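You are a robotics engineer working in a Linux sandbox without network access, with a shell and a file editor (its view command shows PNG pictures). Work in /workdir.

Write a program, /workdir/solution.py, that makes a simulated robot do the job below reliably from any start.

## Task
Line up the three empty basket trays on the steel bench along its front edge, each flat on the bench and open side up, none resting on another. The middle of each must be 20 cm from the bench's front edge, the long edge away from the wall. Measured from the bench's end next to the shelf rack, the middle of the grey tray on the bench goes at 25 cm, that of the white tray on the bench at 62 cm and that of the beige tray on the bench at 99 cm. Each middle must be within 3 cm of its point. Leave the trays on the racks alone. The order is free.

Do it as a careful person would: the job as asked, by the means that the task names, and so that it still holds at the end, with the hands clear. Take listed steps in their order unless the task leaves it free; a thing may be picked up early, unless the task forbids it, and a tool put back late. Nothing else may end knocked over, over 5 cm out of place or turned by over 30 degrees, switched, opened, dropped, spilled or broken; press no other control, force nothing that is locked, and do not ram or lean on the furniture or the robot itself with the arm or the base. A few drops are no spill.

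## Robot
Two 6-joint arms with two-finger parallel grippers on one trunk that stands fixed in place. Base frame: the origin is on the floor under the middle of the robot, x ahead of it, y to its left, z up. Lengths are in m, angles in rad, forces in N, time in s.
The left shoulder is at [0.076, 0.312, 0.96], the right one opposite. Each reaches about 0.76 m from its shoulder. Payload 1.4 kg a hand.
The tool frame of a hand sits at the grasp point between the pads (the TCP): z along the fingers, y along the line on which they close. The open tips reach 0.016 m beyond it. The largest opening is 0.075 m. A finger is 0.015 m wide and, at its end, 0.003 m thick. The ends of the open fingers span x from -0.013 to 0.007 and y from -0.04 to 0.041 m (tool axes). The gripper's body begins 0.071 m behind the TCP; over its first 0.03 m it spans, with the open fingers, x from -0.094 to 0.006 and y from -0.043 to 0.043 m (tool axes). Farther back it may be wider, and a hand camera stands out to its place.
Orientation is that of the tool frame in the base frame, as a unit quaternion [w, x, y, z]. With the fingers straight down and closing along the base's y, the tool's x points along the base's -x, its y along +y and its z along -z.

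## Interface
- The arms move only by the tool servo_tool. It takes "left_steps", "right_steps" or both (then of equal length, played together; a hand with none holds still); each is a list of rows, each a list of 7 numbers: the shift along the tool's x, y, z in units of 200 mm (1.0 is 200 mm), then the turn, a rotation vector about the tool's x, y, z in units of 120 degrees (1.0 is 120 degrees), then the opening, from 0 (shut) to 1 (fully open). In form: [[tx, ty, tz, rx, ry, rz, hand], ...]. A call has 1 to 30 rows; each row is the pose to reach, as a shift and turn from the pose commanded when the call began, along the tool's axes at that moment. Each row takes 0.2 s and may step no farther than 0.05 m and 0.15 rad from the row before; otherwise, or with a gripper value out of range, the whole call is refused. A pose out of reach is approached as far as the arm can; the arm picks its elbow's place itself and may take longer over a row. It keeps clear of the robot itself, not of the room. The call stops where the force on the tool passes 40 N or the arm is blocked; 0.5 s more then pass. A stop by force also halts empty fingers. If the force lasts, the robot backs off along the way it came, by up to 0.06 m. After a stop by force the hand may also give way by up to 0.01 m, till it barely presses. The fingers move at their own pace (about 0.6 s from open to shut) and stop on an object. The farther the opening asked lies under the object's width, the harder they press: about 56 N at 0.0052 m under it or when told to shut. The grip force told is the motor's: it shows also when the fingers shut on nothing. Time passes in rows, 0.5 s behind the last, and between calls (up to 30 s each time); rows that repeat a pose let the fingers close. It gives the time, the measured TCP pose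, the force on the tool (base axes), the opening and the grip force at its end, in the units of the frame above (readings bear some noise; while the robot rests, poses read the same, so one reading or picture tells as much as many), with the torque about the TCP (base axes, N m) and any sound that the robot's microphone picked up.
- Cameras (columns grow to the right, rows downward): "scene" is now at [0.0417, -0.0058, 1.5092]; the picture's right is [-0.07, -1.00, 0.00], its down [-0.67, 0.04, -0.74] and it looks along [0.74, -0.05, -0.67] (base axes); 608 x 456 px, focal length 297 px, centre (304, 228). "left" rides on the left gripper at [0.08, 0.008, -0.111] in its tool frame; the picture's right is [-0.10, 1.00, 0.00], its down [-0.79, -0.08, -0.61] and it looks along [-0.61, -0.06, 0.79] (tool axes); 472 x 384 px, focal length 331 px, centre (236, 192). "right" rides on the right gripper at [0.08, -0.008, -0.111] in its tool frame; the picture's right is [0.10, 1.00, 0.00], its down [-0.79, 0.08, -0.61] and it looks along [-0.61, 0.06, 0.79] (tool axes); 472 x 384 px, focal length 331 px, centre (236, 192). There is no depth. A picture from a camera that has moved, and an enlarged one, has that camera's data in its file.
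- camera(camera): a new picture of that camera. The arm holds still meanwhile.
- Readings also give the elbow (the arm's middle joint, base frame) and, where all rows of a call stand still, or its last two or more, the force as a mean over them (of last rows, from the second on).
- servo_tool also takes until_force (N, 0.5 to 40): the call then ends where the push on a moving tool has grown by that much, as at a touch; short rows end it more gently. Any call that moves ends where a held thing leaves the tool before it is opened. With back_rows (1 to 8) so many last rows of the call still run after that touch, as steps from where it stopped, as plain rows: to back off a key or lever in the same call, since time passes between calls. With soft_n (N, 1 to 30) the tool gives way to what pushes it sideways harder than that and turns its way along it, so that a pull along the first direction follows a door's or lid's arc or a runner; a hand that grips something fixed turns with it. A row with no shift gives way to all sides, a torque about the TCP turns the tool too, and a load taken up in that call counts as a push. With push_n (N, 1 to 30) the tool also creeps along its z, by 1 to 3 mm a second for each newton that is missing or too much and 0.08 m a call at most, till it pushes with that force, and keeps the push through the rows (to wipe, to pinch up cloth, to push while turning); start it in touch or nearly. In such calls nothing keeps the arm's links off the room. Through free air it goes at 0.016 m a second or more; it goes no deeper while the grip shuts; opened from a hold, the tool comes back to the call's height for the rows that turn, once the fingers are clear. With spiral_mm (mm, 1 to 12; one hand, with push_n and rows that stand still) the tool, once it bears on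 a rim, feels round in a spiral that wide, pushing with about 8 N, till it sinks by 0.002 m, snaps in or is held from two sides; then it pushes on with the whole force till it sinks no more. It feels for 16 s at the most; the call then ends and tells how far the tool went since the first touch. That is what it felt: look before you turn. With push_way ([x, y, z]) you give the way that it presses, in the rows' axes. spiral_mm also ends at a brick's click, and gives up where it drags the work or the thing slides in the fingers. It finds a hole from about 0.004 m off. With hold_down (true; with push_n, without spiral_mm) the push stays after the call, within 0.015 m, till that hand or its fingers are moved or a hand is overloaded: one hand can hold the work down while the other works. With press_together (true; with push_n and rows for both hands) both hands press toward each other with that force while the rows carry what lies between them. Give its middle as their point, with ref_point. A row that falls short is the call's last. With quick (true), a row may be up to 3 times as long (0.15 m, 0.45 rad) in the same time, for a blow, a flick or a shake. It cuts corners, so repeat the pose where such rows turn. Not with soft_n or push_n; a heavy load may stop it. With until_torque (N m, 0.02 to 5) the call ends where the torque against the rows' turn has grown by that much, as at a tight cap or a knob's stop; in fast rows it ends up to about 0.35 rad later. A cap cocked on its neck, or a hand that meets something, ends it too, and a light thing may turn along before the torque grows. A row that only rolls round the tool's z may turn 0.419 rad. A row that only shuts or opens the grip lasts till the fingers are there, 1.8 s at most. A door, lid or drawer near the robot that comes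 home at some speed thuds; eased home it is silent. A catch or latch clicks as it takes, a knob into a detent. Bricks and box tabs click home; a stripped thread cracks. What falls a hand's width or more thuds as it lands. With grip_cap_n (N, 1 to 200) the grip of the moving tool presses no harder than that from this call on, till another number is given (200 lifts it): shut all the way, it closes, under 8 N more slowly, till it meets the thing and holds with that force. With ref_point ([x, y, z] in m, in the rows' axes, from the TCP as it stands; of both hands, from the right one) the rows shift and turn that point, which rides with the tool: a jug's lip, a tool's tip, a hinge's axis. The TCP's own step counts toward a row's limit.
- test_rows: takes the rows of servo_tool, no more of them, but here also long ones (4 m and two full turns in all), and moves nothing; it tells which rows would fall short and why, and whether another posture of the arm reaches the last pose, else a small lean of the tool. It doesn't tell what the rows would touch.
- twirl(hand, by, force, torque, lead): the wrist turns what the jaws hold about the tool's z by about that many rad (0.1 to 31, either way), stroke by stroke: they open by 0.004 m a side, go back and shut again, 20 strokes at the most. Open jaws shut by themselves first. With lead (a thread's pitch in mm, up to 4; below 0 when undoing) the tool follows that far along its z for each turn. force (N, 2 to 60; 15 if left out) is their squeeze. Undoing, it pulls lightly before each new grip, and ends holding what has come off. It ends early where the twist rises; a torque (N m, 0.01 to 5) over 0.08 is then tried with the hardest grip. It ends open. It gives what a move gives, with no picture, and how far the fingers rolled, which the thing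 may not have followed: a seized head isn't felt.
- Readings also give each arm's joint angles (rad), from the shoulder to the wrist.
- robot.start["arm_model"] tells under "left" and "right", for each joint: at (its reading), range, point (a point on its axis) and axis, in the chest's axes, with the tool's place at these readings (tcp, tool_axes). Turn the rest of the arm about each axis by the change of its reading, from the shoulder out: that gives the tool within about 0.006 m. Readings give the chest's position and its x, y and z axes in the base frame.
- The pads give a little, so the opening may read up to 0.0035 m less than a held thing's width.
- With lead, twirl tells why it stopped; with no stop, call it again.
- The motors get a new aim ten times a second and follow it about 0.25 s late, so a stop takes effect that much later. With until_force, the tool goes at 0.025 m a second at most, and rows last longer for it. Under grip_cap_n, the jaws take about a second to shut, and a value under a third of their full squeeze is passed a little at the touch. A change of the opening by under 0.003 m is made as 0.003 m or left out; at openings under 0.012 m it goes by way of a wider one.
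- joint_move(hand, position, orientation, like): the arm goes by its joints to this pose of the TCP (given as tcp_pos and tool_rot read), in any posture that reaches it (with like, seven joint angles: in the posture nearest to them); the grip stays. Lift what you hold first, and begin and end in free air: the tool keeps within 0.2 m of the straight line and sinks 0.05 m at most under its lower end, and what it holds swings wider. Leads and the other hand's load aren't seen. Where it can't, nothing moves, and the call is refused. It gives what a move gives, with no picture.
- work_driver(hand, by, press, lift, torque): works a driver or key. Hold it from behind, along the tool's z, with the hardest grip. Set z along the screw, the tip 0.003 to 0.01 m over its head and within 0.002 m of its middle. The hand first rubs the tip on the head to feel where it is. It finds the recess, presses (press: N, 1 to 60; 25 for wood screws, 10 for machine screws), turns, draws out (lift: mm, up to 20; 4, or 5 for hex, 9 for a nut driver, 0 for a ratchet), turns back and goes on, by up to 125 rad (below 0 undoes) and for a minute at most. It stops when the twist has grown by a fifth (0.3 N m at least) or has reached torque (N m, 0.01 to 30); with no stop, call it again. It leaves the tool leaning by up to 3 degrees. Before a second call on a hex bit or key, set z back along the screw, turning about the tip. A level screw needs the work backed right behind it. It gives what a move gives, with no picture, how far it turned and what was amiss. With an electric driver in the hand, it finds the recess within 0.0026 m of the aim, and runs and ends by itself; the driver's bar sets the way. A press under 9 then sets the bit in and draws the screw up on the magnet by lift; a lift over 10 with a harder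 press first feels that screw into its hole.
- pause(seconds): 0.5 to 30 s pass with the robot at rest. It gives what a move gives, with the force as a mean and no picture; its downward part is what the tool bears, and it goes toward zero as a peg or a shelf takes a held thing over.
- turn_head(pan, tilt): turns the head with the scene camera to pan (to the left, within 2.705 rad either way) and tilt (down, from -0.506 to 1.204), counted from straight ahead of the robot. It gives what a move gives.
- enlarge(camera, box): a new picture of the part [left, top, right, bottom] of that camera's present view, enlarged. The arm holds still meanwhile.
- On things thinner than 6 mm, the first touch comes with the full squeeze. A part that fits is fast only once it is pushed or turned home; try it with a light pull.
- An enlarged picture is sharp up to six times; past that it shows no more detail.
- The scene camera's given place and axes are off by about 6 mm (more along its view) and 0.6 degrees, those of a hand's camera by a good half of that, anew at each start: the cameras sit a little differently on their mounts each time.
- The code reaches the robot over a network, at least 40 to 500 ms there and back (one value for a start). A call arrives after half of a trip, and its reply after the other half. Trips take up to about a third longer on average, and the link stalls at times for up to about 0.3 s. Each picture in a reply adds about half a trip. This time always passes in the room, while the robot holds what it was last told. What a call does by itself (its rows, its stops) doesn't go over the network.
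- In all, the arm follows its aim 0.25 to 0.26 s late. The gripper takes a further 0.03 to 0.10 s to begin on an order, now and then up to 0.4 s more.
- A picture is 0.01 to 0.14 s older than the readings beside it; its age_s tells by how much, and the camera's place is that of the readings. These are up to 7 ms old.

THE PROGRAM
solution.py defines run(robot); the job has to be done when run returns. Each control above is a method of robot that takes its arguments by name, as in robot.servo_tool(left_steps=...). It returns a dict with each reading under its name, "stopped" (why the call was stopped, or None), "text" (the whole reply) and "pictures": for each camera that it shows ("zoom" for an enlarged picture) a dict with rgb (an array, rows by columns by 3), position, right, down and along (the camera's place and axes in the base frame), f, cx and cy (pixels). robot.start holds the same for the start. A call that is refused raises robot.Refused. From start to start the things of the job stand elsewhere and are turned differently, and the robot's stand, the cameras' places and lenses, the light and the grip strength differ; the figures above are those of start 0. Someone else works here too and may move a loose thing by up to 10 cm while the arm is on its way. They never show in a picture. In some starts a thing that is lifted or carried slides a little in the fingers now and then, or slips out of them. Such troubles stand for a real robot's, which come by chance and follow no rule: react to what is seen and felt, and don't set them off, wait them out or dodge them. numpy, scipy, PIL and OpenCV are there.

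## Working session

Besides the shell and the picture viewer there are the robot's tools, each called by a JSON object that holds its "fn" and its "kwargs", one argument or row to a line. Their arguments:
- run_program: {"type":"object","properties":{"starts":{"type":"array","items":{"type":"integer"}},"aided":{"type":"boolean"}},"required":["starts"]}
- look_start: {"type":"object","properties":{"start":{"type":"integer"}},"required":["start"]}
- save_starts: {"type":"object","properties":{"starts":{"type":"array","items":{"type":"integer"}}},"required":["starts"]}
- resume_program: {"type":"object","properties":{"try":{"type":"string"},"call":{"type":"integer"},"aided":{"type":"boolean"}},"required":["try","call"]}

Start 0 reads:
time_s: 0.0
left_tcp_pos: [0.2591, 0.4742, 1.0327]
left_tool_rot: [0.001, -0.001, 1.0, 0.005]
left_wrist_force: [0.4, 0.7, -0.6]
left_wrist_torque: [0.01, 0.01, 0.0]
left_finger_gap: 0.075
left_grasp_force: 0.1
left_joint angles: [-0.618, 0.115, 0.0, 1.494, 1.525, 1.578, -0.616]
left_elbow: [0.1009, 0.3291, 1.222]
right_tcp_pos: [0.237, -0.4636, 1.0349]
right_tool_rot: [0.0, 0.002, 1.0, -0.006]
right_wrist_force: [0.1, 0.4, -0.5]
right_wrist_torque: [-0.01, 0.05, -0.04]
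right_finger_gap: 0.075
right_grasp_force: 0.0
right_joint angles: [-0.632, 0.024, 0.0, 1.583, 1.527, 1.58, -0.628]
right_elbow: [0.0809, -0.315, 1.2239]
chest position: [0.0, -0.0, 0.9601]
chest axes: [[1.0, 0.0, 0.0], [0.0, 1.0, 0.0], [0.0, 0.0, 1.0]]
head pan, tilt: [-0.066, 0.737]
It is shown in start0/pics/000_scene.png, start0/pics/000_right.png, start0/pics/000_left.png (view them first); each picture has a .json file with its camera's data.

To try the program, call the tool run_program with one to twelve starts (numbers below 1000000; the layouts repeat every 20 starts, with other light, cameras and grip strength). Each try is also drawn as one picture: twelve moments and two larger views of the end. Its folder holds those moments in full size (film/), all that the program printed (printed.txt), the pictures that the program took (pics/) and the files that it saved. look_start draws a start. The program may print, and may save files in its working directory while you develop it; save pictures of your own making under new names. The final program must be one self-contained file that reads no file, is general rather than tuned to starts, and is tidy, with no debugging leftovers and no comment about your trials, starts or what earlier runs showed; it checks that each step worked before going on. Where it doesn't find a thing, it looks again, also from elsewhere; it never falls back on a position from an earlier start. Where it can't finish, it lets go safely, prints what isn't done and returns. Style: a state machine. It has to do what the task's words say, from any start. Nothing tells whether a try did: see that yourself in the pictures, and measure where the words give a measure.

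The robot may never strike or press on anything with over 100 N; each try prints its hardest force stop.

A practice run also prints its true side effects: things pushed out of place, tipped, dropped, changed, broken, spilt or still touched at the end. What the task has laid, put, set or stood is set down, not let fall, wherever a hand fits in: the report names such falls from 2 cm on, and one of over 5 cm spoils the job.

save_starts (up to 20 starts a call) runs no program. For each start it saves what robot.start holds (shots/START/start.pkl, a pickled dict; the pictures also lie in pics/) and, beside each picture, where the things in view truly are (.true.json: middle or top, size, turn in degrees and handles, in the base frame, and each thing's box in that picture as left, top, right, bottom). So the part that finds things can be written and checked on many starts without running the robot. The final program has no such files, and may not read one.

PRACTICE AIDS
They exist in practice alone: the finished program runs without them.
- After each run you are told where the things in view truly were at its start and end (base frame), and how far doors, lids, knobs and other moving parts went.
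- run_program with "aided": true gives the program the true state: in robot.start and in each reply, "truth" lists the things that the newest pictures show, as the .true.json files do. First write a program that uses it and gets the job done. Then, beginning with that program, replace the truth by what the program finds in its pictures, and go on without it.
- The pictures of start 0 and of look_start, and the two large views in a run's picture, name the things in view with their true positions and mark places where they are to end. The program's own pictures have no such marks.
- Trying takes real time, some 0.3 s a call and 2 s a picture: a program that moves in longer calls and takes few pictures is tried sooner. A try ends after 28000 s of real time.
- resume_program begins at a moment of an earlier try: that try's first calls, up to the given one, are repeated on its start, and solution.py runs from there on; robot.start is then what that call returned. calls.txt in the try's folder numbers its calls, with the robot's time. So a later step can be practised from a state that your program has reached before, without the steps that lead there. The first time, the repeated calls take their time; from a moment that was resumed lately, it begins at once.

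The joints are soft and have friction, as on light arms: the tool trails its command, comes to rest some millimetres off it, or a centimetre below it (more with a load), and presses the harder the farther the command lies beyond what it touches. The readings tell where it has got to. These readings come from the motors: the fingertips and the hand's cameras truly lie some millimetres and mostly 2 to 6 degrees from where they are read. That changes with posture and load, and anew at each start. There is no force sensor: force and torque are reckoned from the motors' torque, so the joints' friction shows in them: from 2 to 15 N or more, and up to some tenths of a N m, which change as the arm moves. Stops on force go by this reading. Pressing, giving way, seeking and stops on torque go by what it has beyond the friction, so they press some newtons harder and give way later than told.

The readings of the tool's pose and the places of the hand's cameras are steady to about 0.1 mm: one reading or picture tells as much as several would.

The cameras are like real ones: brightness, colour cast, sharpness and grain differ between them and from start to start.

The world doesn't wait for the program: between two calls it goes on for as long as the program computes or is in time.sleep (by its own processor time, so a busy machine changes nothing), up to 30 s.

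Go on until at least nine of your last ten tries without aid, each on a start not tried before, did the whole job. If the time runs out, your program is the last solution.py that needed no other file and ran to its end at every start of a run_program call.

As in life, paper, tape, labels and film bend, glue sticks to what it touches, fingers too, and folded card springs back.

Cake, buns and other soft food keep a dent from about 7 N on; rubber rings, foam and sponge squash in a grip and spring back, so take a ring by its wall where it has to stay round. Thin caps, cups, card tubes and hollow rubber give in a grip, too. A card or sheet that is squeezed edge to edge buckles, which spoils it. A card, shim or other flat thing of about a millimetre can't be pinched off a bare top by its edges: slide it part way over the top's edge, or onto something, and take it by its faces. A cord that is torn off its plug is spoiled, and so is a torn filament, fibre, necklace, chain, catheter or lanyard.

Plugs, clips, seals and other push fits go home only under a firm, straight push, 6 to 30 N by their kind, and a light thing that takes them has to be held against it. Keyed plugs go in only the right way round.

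```bash
cd /workdir; ls -laR . | head -50; for f in start0/pics/*.json; do echo $f; cat $f; echo; done; nproc; free -g; python3 -V
```

```text
.:
total 16
drwxr-xr-x  4 agent agent 4096 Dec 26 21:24 .
drwxr-xr-x 22 root  root  4096 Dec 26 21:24 ..
drwxr-xr-x  2 agent agent 4096 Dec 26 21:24 pics
drwxr-xr-x  3 agent agent 4096 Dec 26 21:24 start0

./pics:
total 8
drwxr-xr-x 2 agent agent 4096 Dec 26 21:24 .
drwxr-xr-x 4 agent agent 4096 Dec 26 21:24 ..

./start0:
total 12
drwxr-xr-x 3 agent agent 4096 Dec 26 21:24 .
drwxr-xr-x 4 agent agent 4096 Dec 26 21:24 ..
drwxr-xr-x 2 agent agent 4096 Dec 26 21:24 pics

./start0/pics:
total 864
drwxr-xr-x 2 agent agent   4096 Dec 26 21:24 .
drwxr-xr-x 3 agent agent   4096 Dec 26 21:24 ..
-rw-r--r-- 1 agent agent    197 Jan  1  1970 000_left.json
-rw-r--r-- 1 agent agent 247324 Jan  1  1970 000_left.png
-rw-r--r-- 1 agent agent    199 Jan  1  1970 000_right.json
-rw-r--r-- 1 agent agent 229099 Jan  1  1970 000_right.png
-rw-r--r-- 1 agent agent    199 Jan  1  1970 000_scene.json
-rw-r--r-- 1 agent agent 383797 Jan  1  1970 000_scene.png
start0/pics/000_left.json
{"position": [0.1783, 0.481, 1.1437], "right": [0.094, 0.9955, 0.0119], "down": [0.7866, -0.0816, 0.6121], "along": [0.6103, -0.0483, -0.7907], "f": 331.1, "cx": 236.0, "cy": 192.0, "age_s": 0.116}
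start0/pics/000_right.json
{"position": [0.1562, -0.4702, 1.1457], "right": [-0.0958, 0.9953, -0.0115], "down": [0.7867, 0.0827, 0.6117], "along": [0.6098, 0.0496, -0.791], "f": 331.1, "cx": 236.0, "cy": 192.0, "age_s": 0.088}
start0/pics/000_scene.json
{"position": [0.0417, -0.0058, 1.5092], "right": [-0.0665, -0.9978, 0.0], "down": [-0.6697, 0.0446, -0.7413], "along": [0.7396, -0.0493, -0.6712], "f": 297.0, "cx": 304.0, "cy": 228.0, "age_s": 0.11}
2
               total        used        free      shared  buff/cache   available
Mem:               3           0           3           0           0           3
Swap:              0           0           0
Python 3.13.15
```

View /workdir/start0/pics/000_scene.png

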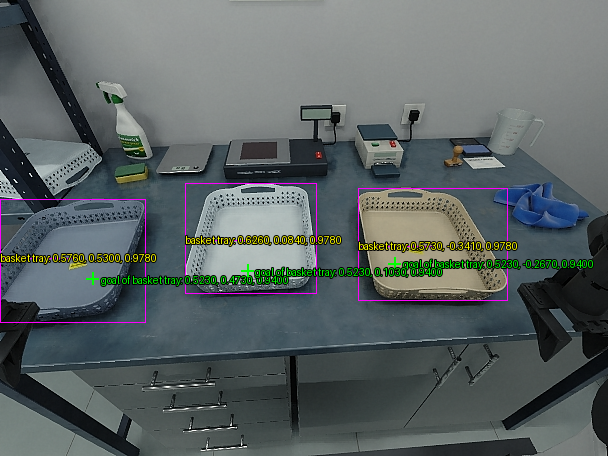

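View /workdir/start0/pics/000_right.png

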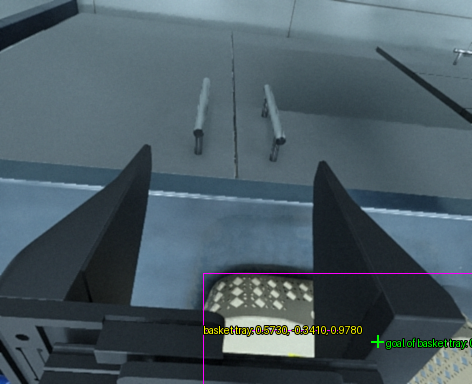

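View /workdir/start0/pics/000_left.png

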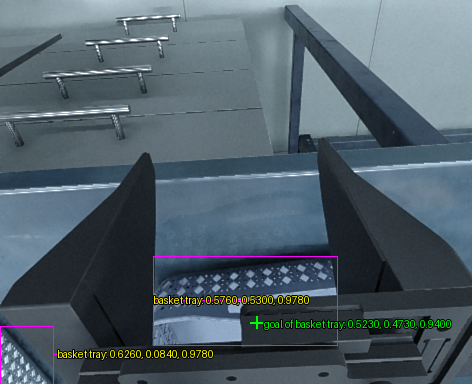

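{"fn": "save_starts", "kwargs": {
  "starts": [0,1,2,3,4,5,6,7,8,9,10,11,12,13,14,15,16,17,18,19]
}}

```text
shots/0: start.pkl, pics/000_scene.true.json, pics/000_right.true.json, pics/000_left.true.json
shots/1: start.pkl, pics/000_scene.true.json, pics/000_right.true.json, pics/000_left.true.json
shots/2: start.pkl, pics/000_scene.true.json, pics/000_right.true.json, pics/000_left.true.json
shots/3: start.pkl, pics/000_scene.true.json, pics/000_right.true.json, pics/000_left.true.json
shots/4: start.pkl, pics/000_scene.true.json, pics/000_right.true.json, pics/000_left.true.json
shots/5: start.pkl, pics/000_scene.true.json, pics/000_right.true.json, pics/000_left.true.json
shots/6: start.pkl, pics/000_scene.true.json, pics/000_right.true.json, pics/000_left.true.json
shots/7: start.pkl, pics/000_scene.true.json, pics/000_right.true.json, pics/000_left.true.json
shots/8: start.pkl, pics/000_scene.true.json, pics/000_right.true.json, pics/000_left.true.json
shots/9: start.pkl, pics/000_scene.true.json, pics/000_right.true.json, pics/000_left.true.json
shots/10: start.pkl, pics/000_scene.true.json, pics/000_right.true.json, pics/000_left.true.json
shots/11: start.pkl, pics/000_scene.true.json, pics/000_right.true.json, pics/000_left.true.json
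shots/12: start.pkl, pics/000_scene.true.json, pics/000_right.true.json, pics/000_left.true.json
shots/13: start.pkl, pics/000_scene.true.json, pics/000_right.true.json, pics/000_left.true.json
shots/14: start.pkl, pics/000_scene.true.json, pics/000_right.true.json, pics/000_left.true.json
shots/15: start.pkl, pics/000_scene.true.json, pics/000_right.true.json, pics/000_left.true.json
shots/16: start.pkl, pics/000_scene.true.json, pics/000_right.true.json, pics/000_left.true.json
shots/17: start.pkl, pics/000_scene.true.json, pics/000_right.true.json, pics/000_left.true.json
shots/18: start.pkl, pics/000_scene.true.json, pics/000_right.true.json, pics/000_left.true.json
shots/19: start.pkl, pics/000_scene.true.json, pics/000_right.true.json, pics/000_left.true.json
```

```bash
cd /workdir; ls -R shots/0; cat shots/0/pics/000_scene.true.json; python3 -c "
import pickle,numpy as np
s=pickle.load(open('shots/0/start.pkl','rb'))
for k,v in s.items():
    if k=='pictures':
        for c,p in v.items(): print(c,{a:(b if a!='rgb' else b.shape) for a,b in p.items()})
    else: print(k,':',v)
"; pip list 2>/dev/null
```

```text
shots/0:
pics
start.pkl

shots/0/pics:
000_left.json
000_left.png
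000_left.true.json
000_right.json
000_right.png
000_right.true.json
000_scene.json
000_scene.png
000_scene.true.json
{"time_s": 0.0, "things": [{"name": "basket tray", "centre": [0.576, 0.53, 0.978], "size": [0.362, 0.294, 0.076], "yaw": 5.0, "tilt": 0, "foot_top_z": [0.94, 1.016], "box": [0, 199, 145, 322]}, {"name": "stocking bench top", "top": [0.773, -0.127, 0.94], "size": [1.69, 0.896], "yaw": -90.0}, {"name": "basket tray", "centre": [0.573, -0.341, 0.978], "size": [0.362, 0.294, 0.076], "yaw": -5.0, "tilt": 0, "foot_top_z": [0.94, 1.016], "box": [358, 188, 507, 300]}, {"name": "basket tray", "centre": [0.626, 0.084, 0.978], "size": [0.362, 0.294, 0.076], "yaw": 0.0, "tilt": 0, "foot_top_z": [0.94, 1.016], "box": [185, 183, 316, 293]}]}stopped : None
text : time_s: 0.0
left_tcp_pos: [0.2591, 0.4742, 1.0327]
left_tool_rot: [0.001, -0.001, 1.0, 0.005]
left_wrist_force: [0.4, 0.7, -0.6]
left_wrist_torque: [0.01, 0.01, 0.0]
left_finger_gap: 0.075
left_grasp_force: 0.1
left_joint angles: [-0.618, 0.115, 0.0, 1.494, 1.525, 1.578, -0.616]
left_elbow: [0.1009, 0.3291, 1.222]
right_tcp_pos: [0.237, -0.4636, 1.0349]
right_tool_rot: [0.0, 0.002, 1.0, -0.006]
right_wrist_force: [0.1, 0.4, -0.5]
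right_wrist_torque: [-0.01, 0.05, -0.04]
right_finger_gap: 0.075
right_grasp_force: 0.0
right_joint angles: [-0.632, 0.024, 0.0, 1.583, 1.527, 1.58, -0.628]
right_elbow: [0.0809, -0.315, 1.2239]
chest position: [0.0, -0.0, 0.9601]
chest axes: [[1.0, 0.0, 0.0], [0.0, 1.0, 0.0], [0.0, 0.0, 1.0]]
head pan, tilt: [-0.066, 0.737]
time_s : 0.0
left_tcp_pos : [0.2591, 0.4742, 1.0327]
left_tool_rot : [0.001, -0.001, 1.0, 0.005]
left_wrist_force : [0.4, 0.7, -0.6]
left_wrist_torque : [0.01, 0.01, 0.0]
left_finger_gap : 0.075
left_grasp_force : 0.1
left_joint angles : [-0.618, 0.115, 0.0, 1.494, 1.525, 1.578, -0.616]
left_elbow : [0.1009, 0.3291, 1.222]
right_tcp_pos : [0.237, -0.4636, 1.0349]
right_tool_rot : [0.0, 0.002, 1.0, -0.006]
right_wrist_force : [0.1, 0.4, -0.5]
right_wrist_torque : [-0.01, 0.05, -0.04]
right_finger_gap : 0.075
right_grasp_force : 0.0
right_joint angles : [-0.632, 0.024, 0.0, 1.583, 1.527, 1.58, -0.628]
right_elbow : [0.0809, -0.315, 1.2239]
chest position : [0.0, -0.0, 0.9601]
chest axes : [[1.0, 0.0, 0.0], [0.0, 1.0, 0.0], [0.0, 0.0, 1.0]]
head pan, tilt : [-0.066, 0.737]
scene {'position': array([ 0.0417, -0.0058,  1.5092]), 'right': array([-0.0665, -0.9978,  0.    ]), 'down': array([-0.6697,  0.0446, -0.7413]), 'along': array([ 0.7396, -0.0493, -0.6712]), 'f': 297.0, 'cx': 304.0, 'cy': 228.0, 'age_s': 0.11, 'rgb': (456, 608, 3)}
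right {'position': array([ 0.1562, -0.4702,  1.1457]), 'right': array([-0.0958,  0.9953, -0.0115]), 'down': array([0.7867, 0.0827, 0.6117]), 'along': array([ 0.6098,  0.0496, -0.791 ]), 'f': 331.1, 'cx': 236.0, 'cy': 192.0, 'age_s': 0.088, 'rgb': (384, 472, 3)}
left {'position': array([0.1783, 0.481 , 1.1437]), 'right': array([0.094 , 0.9955, 0.0119]), 'down': array([ 0.7866, -0.0816,  0.6121]), 'along': array([ 0.6103, -0.0483, -0.7907]), 'f': 331.1, 'cx': 236.0, 'cy': 192.0, 'age_s': 0.116, 'rgb': (384, 472, 3)}
arm_model : {'left': {'at': [-0.6182, 0.11449, 0.0, 1.49383, 1.52577, 1.57848, -0.61593], 'range': [[-2.58309, 3.01942], [-1.53589, 2.05949], [0.0, 0.0], [0.03491, 3.05433], [-1.53589, 1.53589], [0.03491, 3.10669], [-2.05949, 2.05949]], 'point': [[0.06, 0.3, -0.0409], [0.0763, 0.3116, 0.0], [0.0763, 0.3116, 0.0], [0.1009, 0.3291, 0.2623], [0.3022, 0.4723, 0.313], [0.3349, 0.4955, 0.2393], [0.3027, 0.473, 0.2037]], 'axis': [[0.0, 0.0, -1.0], [-0.5796, 0.8149, 0.0], [0.0, 0.0, 0.0], [-0.5796, 0.8149, 0.0], [-0.5796, 0.8149, 0.0], [0.8149, 0.5796, 0.0074], [-0.0015, -0.0106, 0.9999]], 'slides': [False, False, False, False, False, False, False], 'tcp': [0.2589, 0.4742, 0.0727], 'tool_axes': [[-1.0, -0.0023, -0.0015], [-0.0023, 0.9999, 0.0106], [0.0015, 0.0106, -0.9999]]}, 'right': {'at': [-0.63181, 0.02356, 0.0, 1.58301, 1.52716, 1.58005, -0.62919], 'range': [[-2.58309, 3.01942], [-1.53589, 2.05949], [0.0, 0.0], [0.03491, 3.05433], [-1.53589, 1.53589], [0.03491, 3.10669], [-2.05949, 2.05949]], 'point': [[0.06, -0.3, -0.0409], [0.0762, -0.3118, 0.0], [0.0762, -0.3118, 0.0], [0.0812, -0.3155, 0.2639], [0.2805, -0.4614, 0.3151], [0.3128, -0.485, 0.2414], [0.281, -0.4621, 0.2058]], 'axis': [[0.0, 0.0, 1.0], [0.5906, 0.8069, 0.0], [0.0, 0.0, 0.0], [0.5906, 0.8069, 0.0],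 [0.5906, 0.8069, 0.0], [-0.8069, 0.5906, -0.0078], [0.0008, -0.012, -0.9999]], 'slides': [False, False, False, False, False, False, False], 'tcp': [0.2371, -0.4636, 0.0748], 'tool_axes': [[-1.0, 0.0027, -0.0009], [0.0027, 0.9999, -0.012], [0.0008, -0.012, -0.9999]]}}
```

```bash
cd /workdir; python3 -c "
import pickle,json,numpy as np
from PIL import Image
for i in range(20):
    s=pickle.load(open(f'shots/{i}/start.pkl','rb'))
    p=s['pictures']['scene']
    print(i,np.round(p['position'],3),np.round(p['along'],3),p['f'],s['left_tcp_pos'],s['right_tcp_pos'])
    t=json.load(open(f'shots/{i}/pics/000_scene.true.json'))
    print('   ',t)
for k in range(5):
    im=Image.new('RGB',(1216,912))
    for j in range(4):
        s=pickle.load(open(f'shots/{k*4+j}/start.pkl','rb'))
        im.paste(Image.fromarray(s['pictures']['scene']['rgb']),((j%2)*608,(j//2)*456))
    im.save(f'pics/m{k}.png')
"
```

```text
0 [ 0.042 -0.006  1.509] [ 0.74  -0.049 -0.671] 297.0 [0.2591, 0.4742, 1.0327] [0.237, -0.4636, 1.0349]
    {'time_s': 0.0, 'things': [{'name': 'basket tray', 'centre': [0.576, 0.53, 0.978], 'size': [0.362, 0.294, 0.076], 'yaw': 5.0, 'tilt': 0, 'foot_top_z': [0.94, 1.016], 'box': [0, 199, 145, 322]}, {'name': 'stocking bench top', 'top': [0.773, -0.127, 0.94], 'size': [1.69, 0.896], 'yaw': -90.0}, {'name': 'basket tray', 'centre': [0.573, -0.341, 0.978], 'size': [0.362, 0.294, 0.076], 'yaw': -5.0, 'tilt': 0, 'foot_top_z': [0.94, 1.016], 'box': [358, 188, 507, 300]}, {'name': 'basket tray', 'centre': [0.626, 0.084, 0.978], 'size': [0.362, 0.294, 0.076], 'yaw': 0.0, 'tilt': 0, 'foot_top_z': [0.94, 1.016], 'box': [185, 183, 316, 293]}]}
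1 [0.036 0.006 1.5  ] [ 0.664  0.049 -0.746] 226.8 [0.3067, 0.3002, 1.0332] [0.2363, -0.4642, 1.0347]
    {'time_s': 0.0, 'things': [{'name': 'basket tray', 'centre': [0.58, 0.311, 0.978], 'size': [0.362, 0.294, 0.076], 'yaw': 5.0, 'tilt': 0, 'foot_top_z': [0.94, 1.016], 'box': [158, 167, 268, 253]}, {'name': 'stocking bench top', 'top': [0.773, -0.377, 0.94], 'size': [1.69, 0.896], 'yaw': -90.0}, {'name': 'basket tray', 'centre': [0.601, -0.557, 0.978], 'size': [0.362, 0.294, 0.076], 'yaw': -5.0, 'tilt': 0, 'foot_top_z': [0.94, 1.016], 'box': [431, 174, 567, 263]}, {'name': 'basket tray', 'centre': [0.624, -0.133, 0.978], 'size': [0.362, 0.294, 0.076], 'yaw': 0.0, 'tilt': 0, 'foot_top_z': [0.94, 1.016], 'box': [309, 165, 411, 251]}]}
2 [ 0.025 -0.004  1.486] [ 0.517 -0.029 -0.856] 285.7 [0.2539, 0.4787, 1.0305] [0.2369, -0.4628, 1.0345]
    {'time_s': 0.0, 'things': [{'name': 'basket tray', 'centre': [0.6, 0.486, 0.978], 'size': [0.362, 0.294, 0.076], 'yaw': 5.0, 'tilt': 0, 'foot_top_z': [0.94, 1.016], 'box': [8, 88, 164, 209]}, {'name': 'stocking bench top', 'top': [0.773, -0.127, 0.94], 'size': [1.69, 0.896], 'yaw': -90.0}, {'name': 'basket tray', 'centre': [0.598, -0.297, 0.978], 'size': [0.362, 0.294, 0.076], 'yaw': -5.0, 'tilt': 0, 'foot_top_z': [0.94, 1.016], 'box': [349, 76, 487, 190]}, {'name': 'basket tray', 'centre': [0.622, 0.113, 0.978], 'size': [0.362, 0.294, 0.076], 'yaw': 0.0, 'tilt': 0, 'foot_top_z': [0.94, 1.016], 'box': [179, 77, 309, 191]}]}
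3 [0.03  0.004 1.491] [ 0.574  0.029 -0.818] 288.4 [0.3058, 0.3027, 1.0335] [0.2365, -0.463, 1.0347]
    {'time_s': 0.0, 'things': [{'name': 'basket tray', 'centre': [0.595, 0.328, 0.978], 'size': [0.362, 0.294, 0.076], 'yaw': 5.0, 'tilt': 0, 'foot_top_z': [0.94, 1.016], 'box': [112, 102, 252, 212]}, {'name': 'stocking bench top', 'top': [0.773, -0.327, 0.94], 'size': [1.69, 0.896], 'yaw': -90.0}, {'name': 'basket tray', 'centre': [0.58, -0.42, 0.978], 'size': [0.362, 0.294, 0.076], 'yaw': -5.0, 'tilt': 0, 'foot_top_z': [0.94, 1.016], 'box': [422, 118, 573, 240]}, {'name': 'basket tray', 'centre': [0.614, -0.096, 0.978], 'size': [0.362, 0.294, 0.076], 'yaw': 0.0, 'tilt': 0, 'foot_top_z': [0.94, 1.016], 'box': [295, 105, 424, 217]}]}
4 [0.039 0.009 1.504] [ 0.699  0.073 -0.712] 234.0 [0.2719, 0.4591, 1.0327] [0.2369, -0.4628, 1.0341]
    {'time_s': 0.0, 'things': [{'name': 'basket tray', 'centre': [0.609, 0.384, 0.978], 'size': [0.362, 0.294, 0.076], 'yaw': 5.0, 'tilt': 0, 'foot_top_z': [0.94, 1.016], 'box': [142, 172, 257, 254]}, {'name': 'stocking bench top', 'top': [0.773, -0.277, 0.94], 'size': [1.69, 0.896], 'yaw': -90.0}, {'name': 'basket tray', 'centre': [0.604, -0.401, 0.978], 'size': [0.362, 0.294, 0.076], 'yaw': -5.0, 'tilt': 0, 'foot_top_z': [0.94, 1.016], 'box': [398, 187, 523, 284]}, {'name': 'basket tray', 'centre': [0.619, -0.059, 0.978], 'size': [0.362, 0.294, 0.076], 'yaw': 0.0, 'tilt': 0, 'foot_top_z': [0.94, 1.016], 'box': [289, 178, 393, 267]}]}
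5 [4.200e-02 1.000e-03 1.509e+00] [ 0.74   0.005 -0.673] 227.9 [0.3063, 0.3028, 1.033] [0.2366, -0.4629, 1.0345]
    {'time_s': 0.0, 'things': [{'name': 'basket tray', 'centre': [0.561, 0.291, 0.978], 'size': [0.362, 0.294, 0.076], 'yaw': 5.0, 'tilt': 0, 'foot_top_z': [0.94, 1.016], 'box': [156, 202, 261, 296]}, {'name': 'stocking bench top', 'top': [0.773, -0.377, 0.94], 'size': [1.69, 0.896], 'yaw': -90.0}, {'name': 'basket tray', 'centre': [0.605, -0.574, 0.978], 'size': [0.362, 0.294, 0.076], 'yaw': -5.0, 'tilt': 0, 'foot_top_z': [0.94, 1.016], 'box': [420, 196, 559, 282]}, {'name': 'basket tray', 'centre': [0.623, -0.138, 0.978], 'size': [0.362, 0.294, 0.076], 'yaw': 0.0, 'tilt': 0, 'foot_top_z': [0.94, 1.016], 'box': [301, 193, 402, 276]}]}
6 [0.035 0.01  1.498] [ 0.645  0.083 -0.76 ] 244.3 [0.2674, 0.4648, 1.033] [0.2363, -0.4624, 1.0343]
    {'time_s': 0.0, 'things': [{'name': 'basket tray', 'centre': [0.625, 0.413, 0.978], 'size': [0.362, 0.294, 0.076], 'yaw': 5.0, 'tilt': 0, 'foot_top_z': [0.94, 1.016], 'box': [132, 146, 252, 231]}, {'name': 'stocking bench top', 'top': [0.823, -0.277, 0.94], 'size': [1.69, 0.896], 'yaw': -90.0}, {'name': 'basket tray', 'centre': [0.666, -0.374, 0.978], 'size': [0.362, 0.294, 0.076], 'yaw': -5.0, 'tilt': 0, 'foot_top_z': [0.94, 1.016], 'box': [399, 155, 520, 249]}, {'name': 'basket tray', 'centre': [0.644, -0.037, 0.978], 'size': [0.362, 0.294, 0.076], 'yaw': 0.0, 'tilt': 0, 'foot_top_z': [0.94, 1.016], 'box': [287, 152, 394, 242]}]}
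7 [0.029 0.008 1.491] [ 0.567  0.06  -0.821] 230.6 [0.3061, 0.3018, 1.0337] [0.2369, -0.4628, 1.0347]
    {'time_s': 0.0, 'things': [{'name': 'basket tray', 'centre': [0.56, 0.334, 0.978], 'size': [0.362, 0.294, 0.076], 'yaw': 5.0, 'tilt': 0, 'foot_top_z': [0.94, 1.016], 'box': [157, 130, 273, 221]}, {'name': 'stocking bench top', 'top': [0.773, -0.327, 0.94], 'size': [1.69, 0.896], 'yaw': -90.0}, {'name': 'basket tray', 'centre': [0.601, -0.476, 0.978], 'size': [0.362, 0.294, 0.076], 'yaw': -5.0, 'tilt': 0, 'foot_top_z': [0.94, 1.016], 'box': [430, 141, 563, 241]}, {'name': 'basket tray', 'centre': [0.621, -0.097, 0.978], 'size': [0.362, 0.294, 0.076], 'yaw': 0.0, 'tilt': 0, 'foot_top_z': [0.94, 1.016], 'box': [309, 129, 415, 221]}]}
8 [0.026 0.006 1.487] [ 0.527  0.048 -0.849] 306.7 [0.3029, 0.3022, 1.0325] [0.2368, -0.463, 1.0347]
    {'time_s': 0.0, 'things': [{'name': 'basket tray', 'centre': [0.601, 0.332, 0.978], 'size': [0.362, 0.294, 0.076], 'yaw': 5.0, 'tilt': 0, 'foot_top_z': [0.94, 1.016], 'box': [106, 72, 256, 191]}, {'name': 'stocking bench top', 'top': [0.773, -0.327, 0.94], 'size': [1.69, 0.896], 'yaw': -90.0}, {'name': 'basket tray', 'centre': [0.618, -0.52, 0.978], 'size': [0.362, 0.294, 0.076], 'yaw': -5.0, 'tilt': 0, 'foot_top_z': [0.94, 1.016], 'box': [479, 89, 608, 219]}, {'name': 'basket tray', 'centre': [0.614, -0.091, 0.978], 'size': [0.362, 0.294, 0.076], 'yaw': 0.0, 'tilt': 0, 'foot_top_z': [0.94, 1.016], 'box': [299, 79, 440, 204]}]}
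9 [ 0.04  -0.003  1.506] [ 0.716 -0.028 -0.698] 246.2 [0.3057, 0.3022, 1.0336] [0.238, -0.4645, 1.035]
    {'time_s': 0.0, 'things': [{'name': 'basket tray', 'centre': [0.629, 0.372, 0.978], 'size': [0.362, 0.294, 0.076], 'yaw': 5.0, 'tilt': 0, 'foot_top_z': [0.94, 1.016], 'box': [112, 179, 232, 266]}, {'name': 'stocking bench top', 'top': [0.823, -0.177, 0.94], 'size': [1.69, 0.896], 'yaw': -90.0}, {'name': 'basket tray', 'centre': [0.662, -0.367, 0.978], 'size': [0.362, 0.294, 0.076], 'yaw': -5.0, 'tilt': 0, 'foot_top_z': [0.94, 1.016], 'box': [361, 168, 477, 250]}, {'name': 'basket tray', 'centre': [0.674, 0.037, 0.978], 'size': [0.362, 0.294, 0.076], 'yaw': 0.0, 'tilt': 0, 'foot_top_z': [0.94, 1.016], 'box': [236, 169, 338, 252]}, {'name': 'top drawer unit drawer', 'centre': [0.625, 0.22, 0.753], 'handles': [[0.382, 0.22, 0.77]], 'moves': 'slides', 'axis': [-1.0, 0.0, 0.0], 'now': 0.0, 'shut_open': [0.0, 0.465], 'box': [148, 299, 312, 326]}]}
10 [ 0.023 -0.007  1.485] [ 0.499 -0.047 -0.865] 228.1 [0.306, 0.3021, 1.0334] [0.2373, -0.4609, 1.0338]
    {'time_s': 0.0, 'things': [{'name': 'basket tray', 'centre': [0.582, 0.175, 0.978], 'size': [0.362, 0.294, 0.076], 'yaw': 5.0, 'tilt': 0, 'foot_top_z': [0.94, 1.016], 'box': [175, 115, 283, 216]}, {'name': 'stocking bench top', 'top': [0.773, -0.377, 0.94], 'size': [1.69, 0.896], 'yaw': -90.0}, {'name': 'basket tray', 'centre': [0.548, -0.604, 0.978], 'size': [0.362, 0.294, 0.076], 'yaw': -5.0, 'tilt': 0, 'foot_top_z': [0.94, 1.016], 'box': [421, 105, 541, 198]}, {'name': 'basket tray', 'centre': [0.592, -0.162, 0.978], 'size': [0.362, 0.294, 0.076], 'yaw': 0.0, 'tilt': 0, 'foot_top_z': [0.94, 1.016], 'box': [288, 106, 398, 201]}]}
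11 [0.027 0.007 1.488] [ 0.546  0.054 -0.836] 234.0 [0.3061, 0.2979, 1.0335] [0.2376, -0.461, 1.034]
    {'time_s': 0.0, 'things': [{'name': 'basket tray', 'centre': [0.568, 0.377, 0.978], 'size': [0.362, 0.294, 0.076], 'yaw': 5.0, 'tilt': 0, 'foot_top_z': [0.94, 1.016], 'box': [138, 121, 257, 212]}, {'name': 'stocking bench top', 'top': [0.773, -0.277, 0.94], 'size': [1.69, 0.896], 'yaw': -90.0}, {'name': 'basket tray', 'centre': [0.593, -0.473, 0.978], 'size': [0.362, 0.294, 0.076], 'yaw': -5.0, 'tilt': 0, 'foot_top_z': [0.94, 1.016], 'box': [427, 133, 559, 235]}, {'name': 'basket tray', 'centre': [0.626, -0.061, 0.978], 'size': [0.362, 0.294, 0.076], 'yaw': 0.0, 'tilt': 0, 'foot_top_z': [0.94, 1.016], 'box': [294, 119, 399, 211]}, {'name': 'top drawer unit drawer', 'centre': [0.575, 0.12, 0.753], 'handles': [[0.332, 0.12, 0.77]], 'moves': 'slides', 'axis': [-1.0, 0.0, 0.0], 'now': 0.0, 'shut_open': [0.0, 0.465], 'box': [206, 245, 358, 273]}]}
12 [0.04  0.004 1.506] [ 0.713  0.031 -0.7  ] 290.7 [0.3066, 0.3003, 1.0331] [0.2369, -0.4626, 1.0345]
    {'time_s': 0.0, 'things': [{'name': 'basket tray', 'centre': [0.597, 0.316, 0.978], 'size': [0.362, 0.294, 0.076], 'yaw': 5.0, 'tilt': 0, 'foot_top_z': [0.94, 1.016], 'box': [135, 175, 254, 283]}, {'name': 'stocking bench top', 'top': [0.773, -0.327, 0.94], 'size': [1.69, 0.896], 'yaw': -90.0}, {'name': 'basket tray', 'centre': [0.601, -0.554, 0.978], 'size': [0.362, 0.294, 0.076], 'yaw': -5.0, 'tilt': 0, 'foot_top_z': [0.94, 1.016], 'box': [458, 177, 608, 289]}, {'name': 'basket tray', 'centre': [0.618, -0.108, 0.978], 'size': [0.362, 0.294, 0.076], 'yaw': 0.0, 'tilt': 0, 'foot_top_z': [0.94, 1.016], 'box': [296, 172, 426, 279]}]}
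13 [0.03  0.005 1.491] [ 0.575  0.041 -0.817] 274.0 [0.3053, 0.2995, 1.0334] [0.2367, -0.4638, 1.0347]
    {'time_s': 0.0, 'things': [{'name': 'basket tray', 'centre': [0.588, 0.32, 0.978], 'size': [0.362, 0.294, 0.076], 'yaw': 5.0, 'tilt': 0, 'foot_top_z': [0.94, 1.016], 'box': [127, 114, 260, 218]}, {'name': 'stocking bench top', 'top': [0.773, -0.327, 0.94], 'size': [1.69, 0.896], 'yaw': -90.0}, {'name': 'basket tray', 'centre': [0.565, -0.535, 0.978], 'size': [0.362, 0.294, 0.076], 'yaw': -5.0, 'tilt': 0, 'foot_top_z': [0.94, 1.016], 'box': [460, 132, 608, 247]}, {'name': 'basket tray', 'centre': [0.62, -0.09, 0.978], 'size': [0.362, 0.294, 0.076], 'yaw': 0.0, 'tilt': 0, 'foot_top_z': [0.94, 1.016], 'box': [295, 114, 419, 220]}]}
14 [0.034 0.    1.496] [ 0.627  0.002 -0.779] 296.5 [0.3061, 0.3026, 1.0334] [0.2352, -0.4611, 1.0344]
    {'time_s': 0.0, 'things': [{'name': 'basket tray', 'centre': [0.611, 0.304, 0.978], 'size': [0.362, 0.294, 0.076], 'yaw': 5.0, 'tilt': 0, 'foot_top_z': [0.94, 1.016], 'box': [125, 126, 241, 237]}, {'name': 'stocking bench top', 'top': [0.773, -0.377, 0.94], 'size': [1.69, 0.896], 'yaw': -90.0}, {'name': 'basket tray', 'centre': [0.587, -0.486, 0.978], 'size': [0.362, 0.294, 0.076], 'yaw': -5.0, 'tilt': 0, 'foot_top_z': [0.94, 1.016], 'box': [424, 133, 581, 246]}, {'name': 'basket tray', 'centre': [0.599, -0.133, 0.978], 'size': [0.362, 0.294, 0.076], 'yaw': 0.0, 'tilt': 0, 'foot_top_z': [0.94, 1.016], 'box': [293, 129, 424, 239]}]}
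15 [ 0.037 -0.002  1.5  ] [ 0.667 -0.016 -0.745] 310.9 [0.2224, 0.5048, 1.0324] [0.2378, -0.4637, 1.0349]
    {'time_s': 0.0, 'things': [{'name': 'basket tray', 'centre': [0.602, 0.451, 0.978], 'size': [0.362, 0.294, 0.076], 'yaw': 5.0, 'tilt': 0, 'foot_top_z': [0.94, 1.016], 'box': [17, 143, 184, 263]}, {'name': 'stocking bench top', 'top': [0.773, -0.227, 0.94], 'size': [1.69, 0.896], 'yaw': -90.0}, {'name': 'basket tray', 'centre': [0.599, -0.391, 0.978], 'size': [0.362, 0.294, 0.076], 'yaw': -5.0, 'tilt': 0, 'foot_top_z': [0.94, 1.016], 'box': [395, 142, 553, 261]}, {'name': 'basket tray', 'centre': [0.593, 0.003, 0.978], 'size': [0.362, 0.294, 0.076], 'yaw': 0.0, 'tilt': 0, 'foot_top_z': [0.94, 1.016], 'box': [230, 144, 370, 262]}]}
16 [0.033 0.009 1.496] [ 0.625  0.068 -0.778] 253.0 [0.306, 0.2993, 1.033] [0.2369, -0.4624, 1.0339]
    {'time_s': 0.0, 'things': [{'name': 'basket tray', 'centre': [0.598, 0.33, 0.978], 'size': [0.362, 0.294, 0.076], 'yaw': 5.0, 'tilt': 0, 'foot_top_z': [0.94, 1.016], 'box': [150, 140, 270, 231]}, {'name': 'stocking bench top', 'top': [0.773, -0.327, 0.94], 'size': [1.69, 0.896], 'yaw': -90.0}, {'name': 'basket tray', 'centre': [0.617, -0.461, 0.978], 'size': [0.362, 0.294, 0.076], 'yaw': -5.0, 'tilt': 0, 'foot_top_z': [0.94, 1.016], 'box': [427, 150, 565, 254]}, {'name': 'basket tray', 'centre': [0.623, -0.081, 0.978], 'size': [0.362, 0.294, 0.076], 'yaw': 0.0, 'tilt': 0, 'foot_top_z': [0.94, 1.016], 'box': [299, 143, 411, 238]}]}
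17 [ 3.900e-02 -1.000e-03  1.504e+00] [ 0.698 -0.007 -0.716] 295.8 [0.2645, 0.4669, 1.0323] [0.244, -0.4687, 1.0335]
    {'time_s': 0.0, 'things': [{'name': 'basket tray', 'centre': [0.602, 0.394, 0.978], 'size': [0.362, 0.294, 0.076], 'yaw': 5.0, 'tilt': 0, 'foot_top_z': [0.94, 1.016], 'box': [61, 165, 212, 279]}, {'name': 'stocking bench top', 'top': [0.773, -0.227, 0.94], 'size': [1.69, 0.896], 'yaw': -90.0}, {'name': 'basket tray', 'centre': [0.563, -0.458, 0.978], 'size': [0.362, 0.294, 0.076], 'yaw': -5.0, 'tilt': 0, 'foot_top_z': [0.94, 1.016], 'box': [416, 170, 571, 287]}, {'name': 'basket tray', 'centre': [0.601, -0.003, 0.978], 'size': [0.362, 0.294, 0.076], 'yaw': 0.0, 'tilt': 0, 'foot_top_z': [0.94, 1.016], 'box': [239, 164, 370, 274]}]}
18 [0.037 0.003 1.502] [ 0.679  0.026 -0.734] 314.3 [0.3065, 0.3002, 1.0334] [0.238, -0.4616, 1.0347]
    {'time_s': 0.0, 'things': [{'name': 'basket tray', 'centre': [0.554, 0.287, 0.978], 'size': [0.362, 0.294, 0.076], 'yaw': 5.0, 'tilt': 0, 'foot_top_z': [0.94, 1.016], 'box': [111, 158, 255, 283]}, {'name': 'stocking bench top', 'top': [0.773, -0.377, 0.94], 'size': [1.69, 0.896], 'yaw': -90.0}, {'name': 'basket tray', 'centre': [0.606, -0.471, 0.978], 'size': [0.362, 0.294, 0.076], 'yaw': -5.0, 'tilt': 0, 'foot_top_z': [0.94, 1.016], 'box': [438, 156, 608, 280]}, {'name': 'basket tray', 'centre': [0.597, -0.129, 0.978], 'size': [0.362, 0.294, 0.076], 'yaw': 0.0, 'tilt': 0, 'foot_top_z': [0.94, 1.016], 'box': [301, 154, 445, 275]}]}
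19 [0.028 0.012 1.49 ] [ 0.556  0.094 -0.826] 245.1 [0.3059, 0.3023, 1.0334] [0.2364, -0.4629, 1.0347]
    {'time_s': 0.0, 'things': [{'name': 'basket tray', 'centre': [0.652, 0.343, 0.978], 'size': [0.362, 0.294, 0.076], 'yaw': 5.0, 'tilt': 0, 'foot_top_z': [0.94, 1.016], 'box': [189, 107, 284, 194]}, {'name': 'stocking bench top', 'top': [0.823, -0.277, 0.94], 'size': [1.69, 0.896], 'yaw': -90.0}, {'name': 'basket tray', 'centre': [0.66, -0.423, 0.978], 'size': [0.362, 0.294, 0.076], 'yaw': -5.0, 'tilt': 0, 'foot_top_z': [0.94, 1.016], 'box': [430, 127, 558, 230]}, {'name': 'basket tray', 'centre': [0.649, -0.031, 0.978], 'size': [0.362, 0.294, 0.076], 'yaw': 0.0, 'tilt': 0, 'foot_top_z': [0.94, 1.016], 'box': [295, 117, 404, 213]}]}
```

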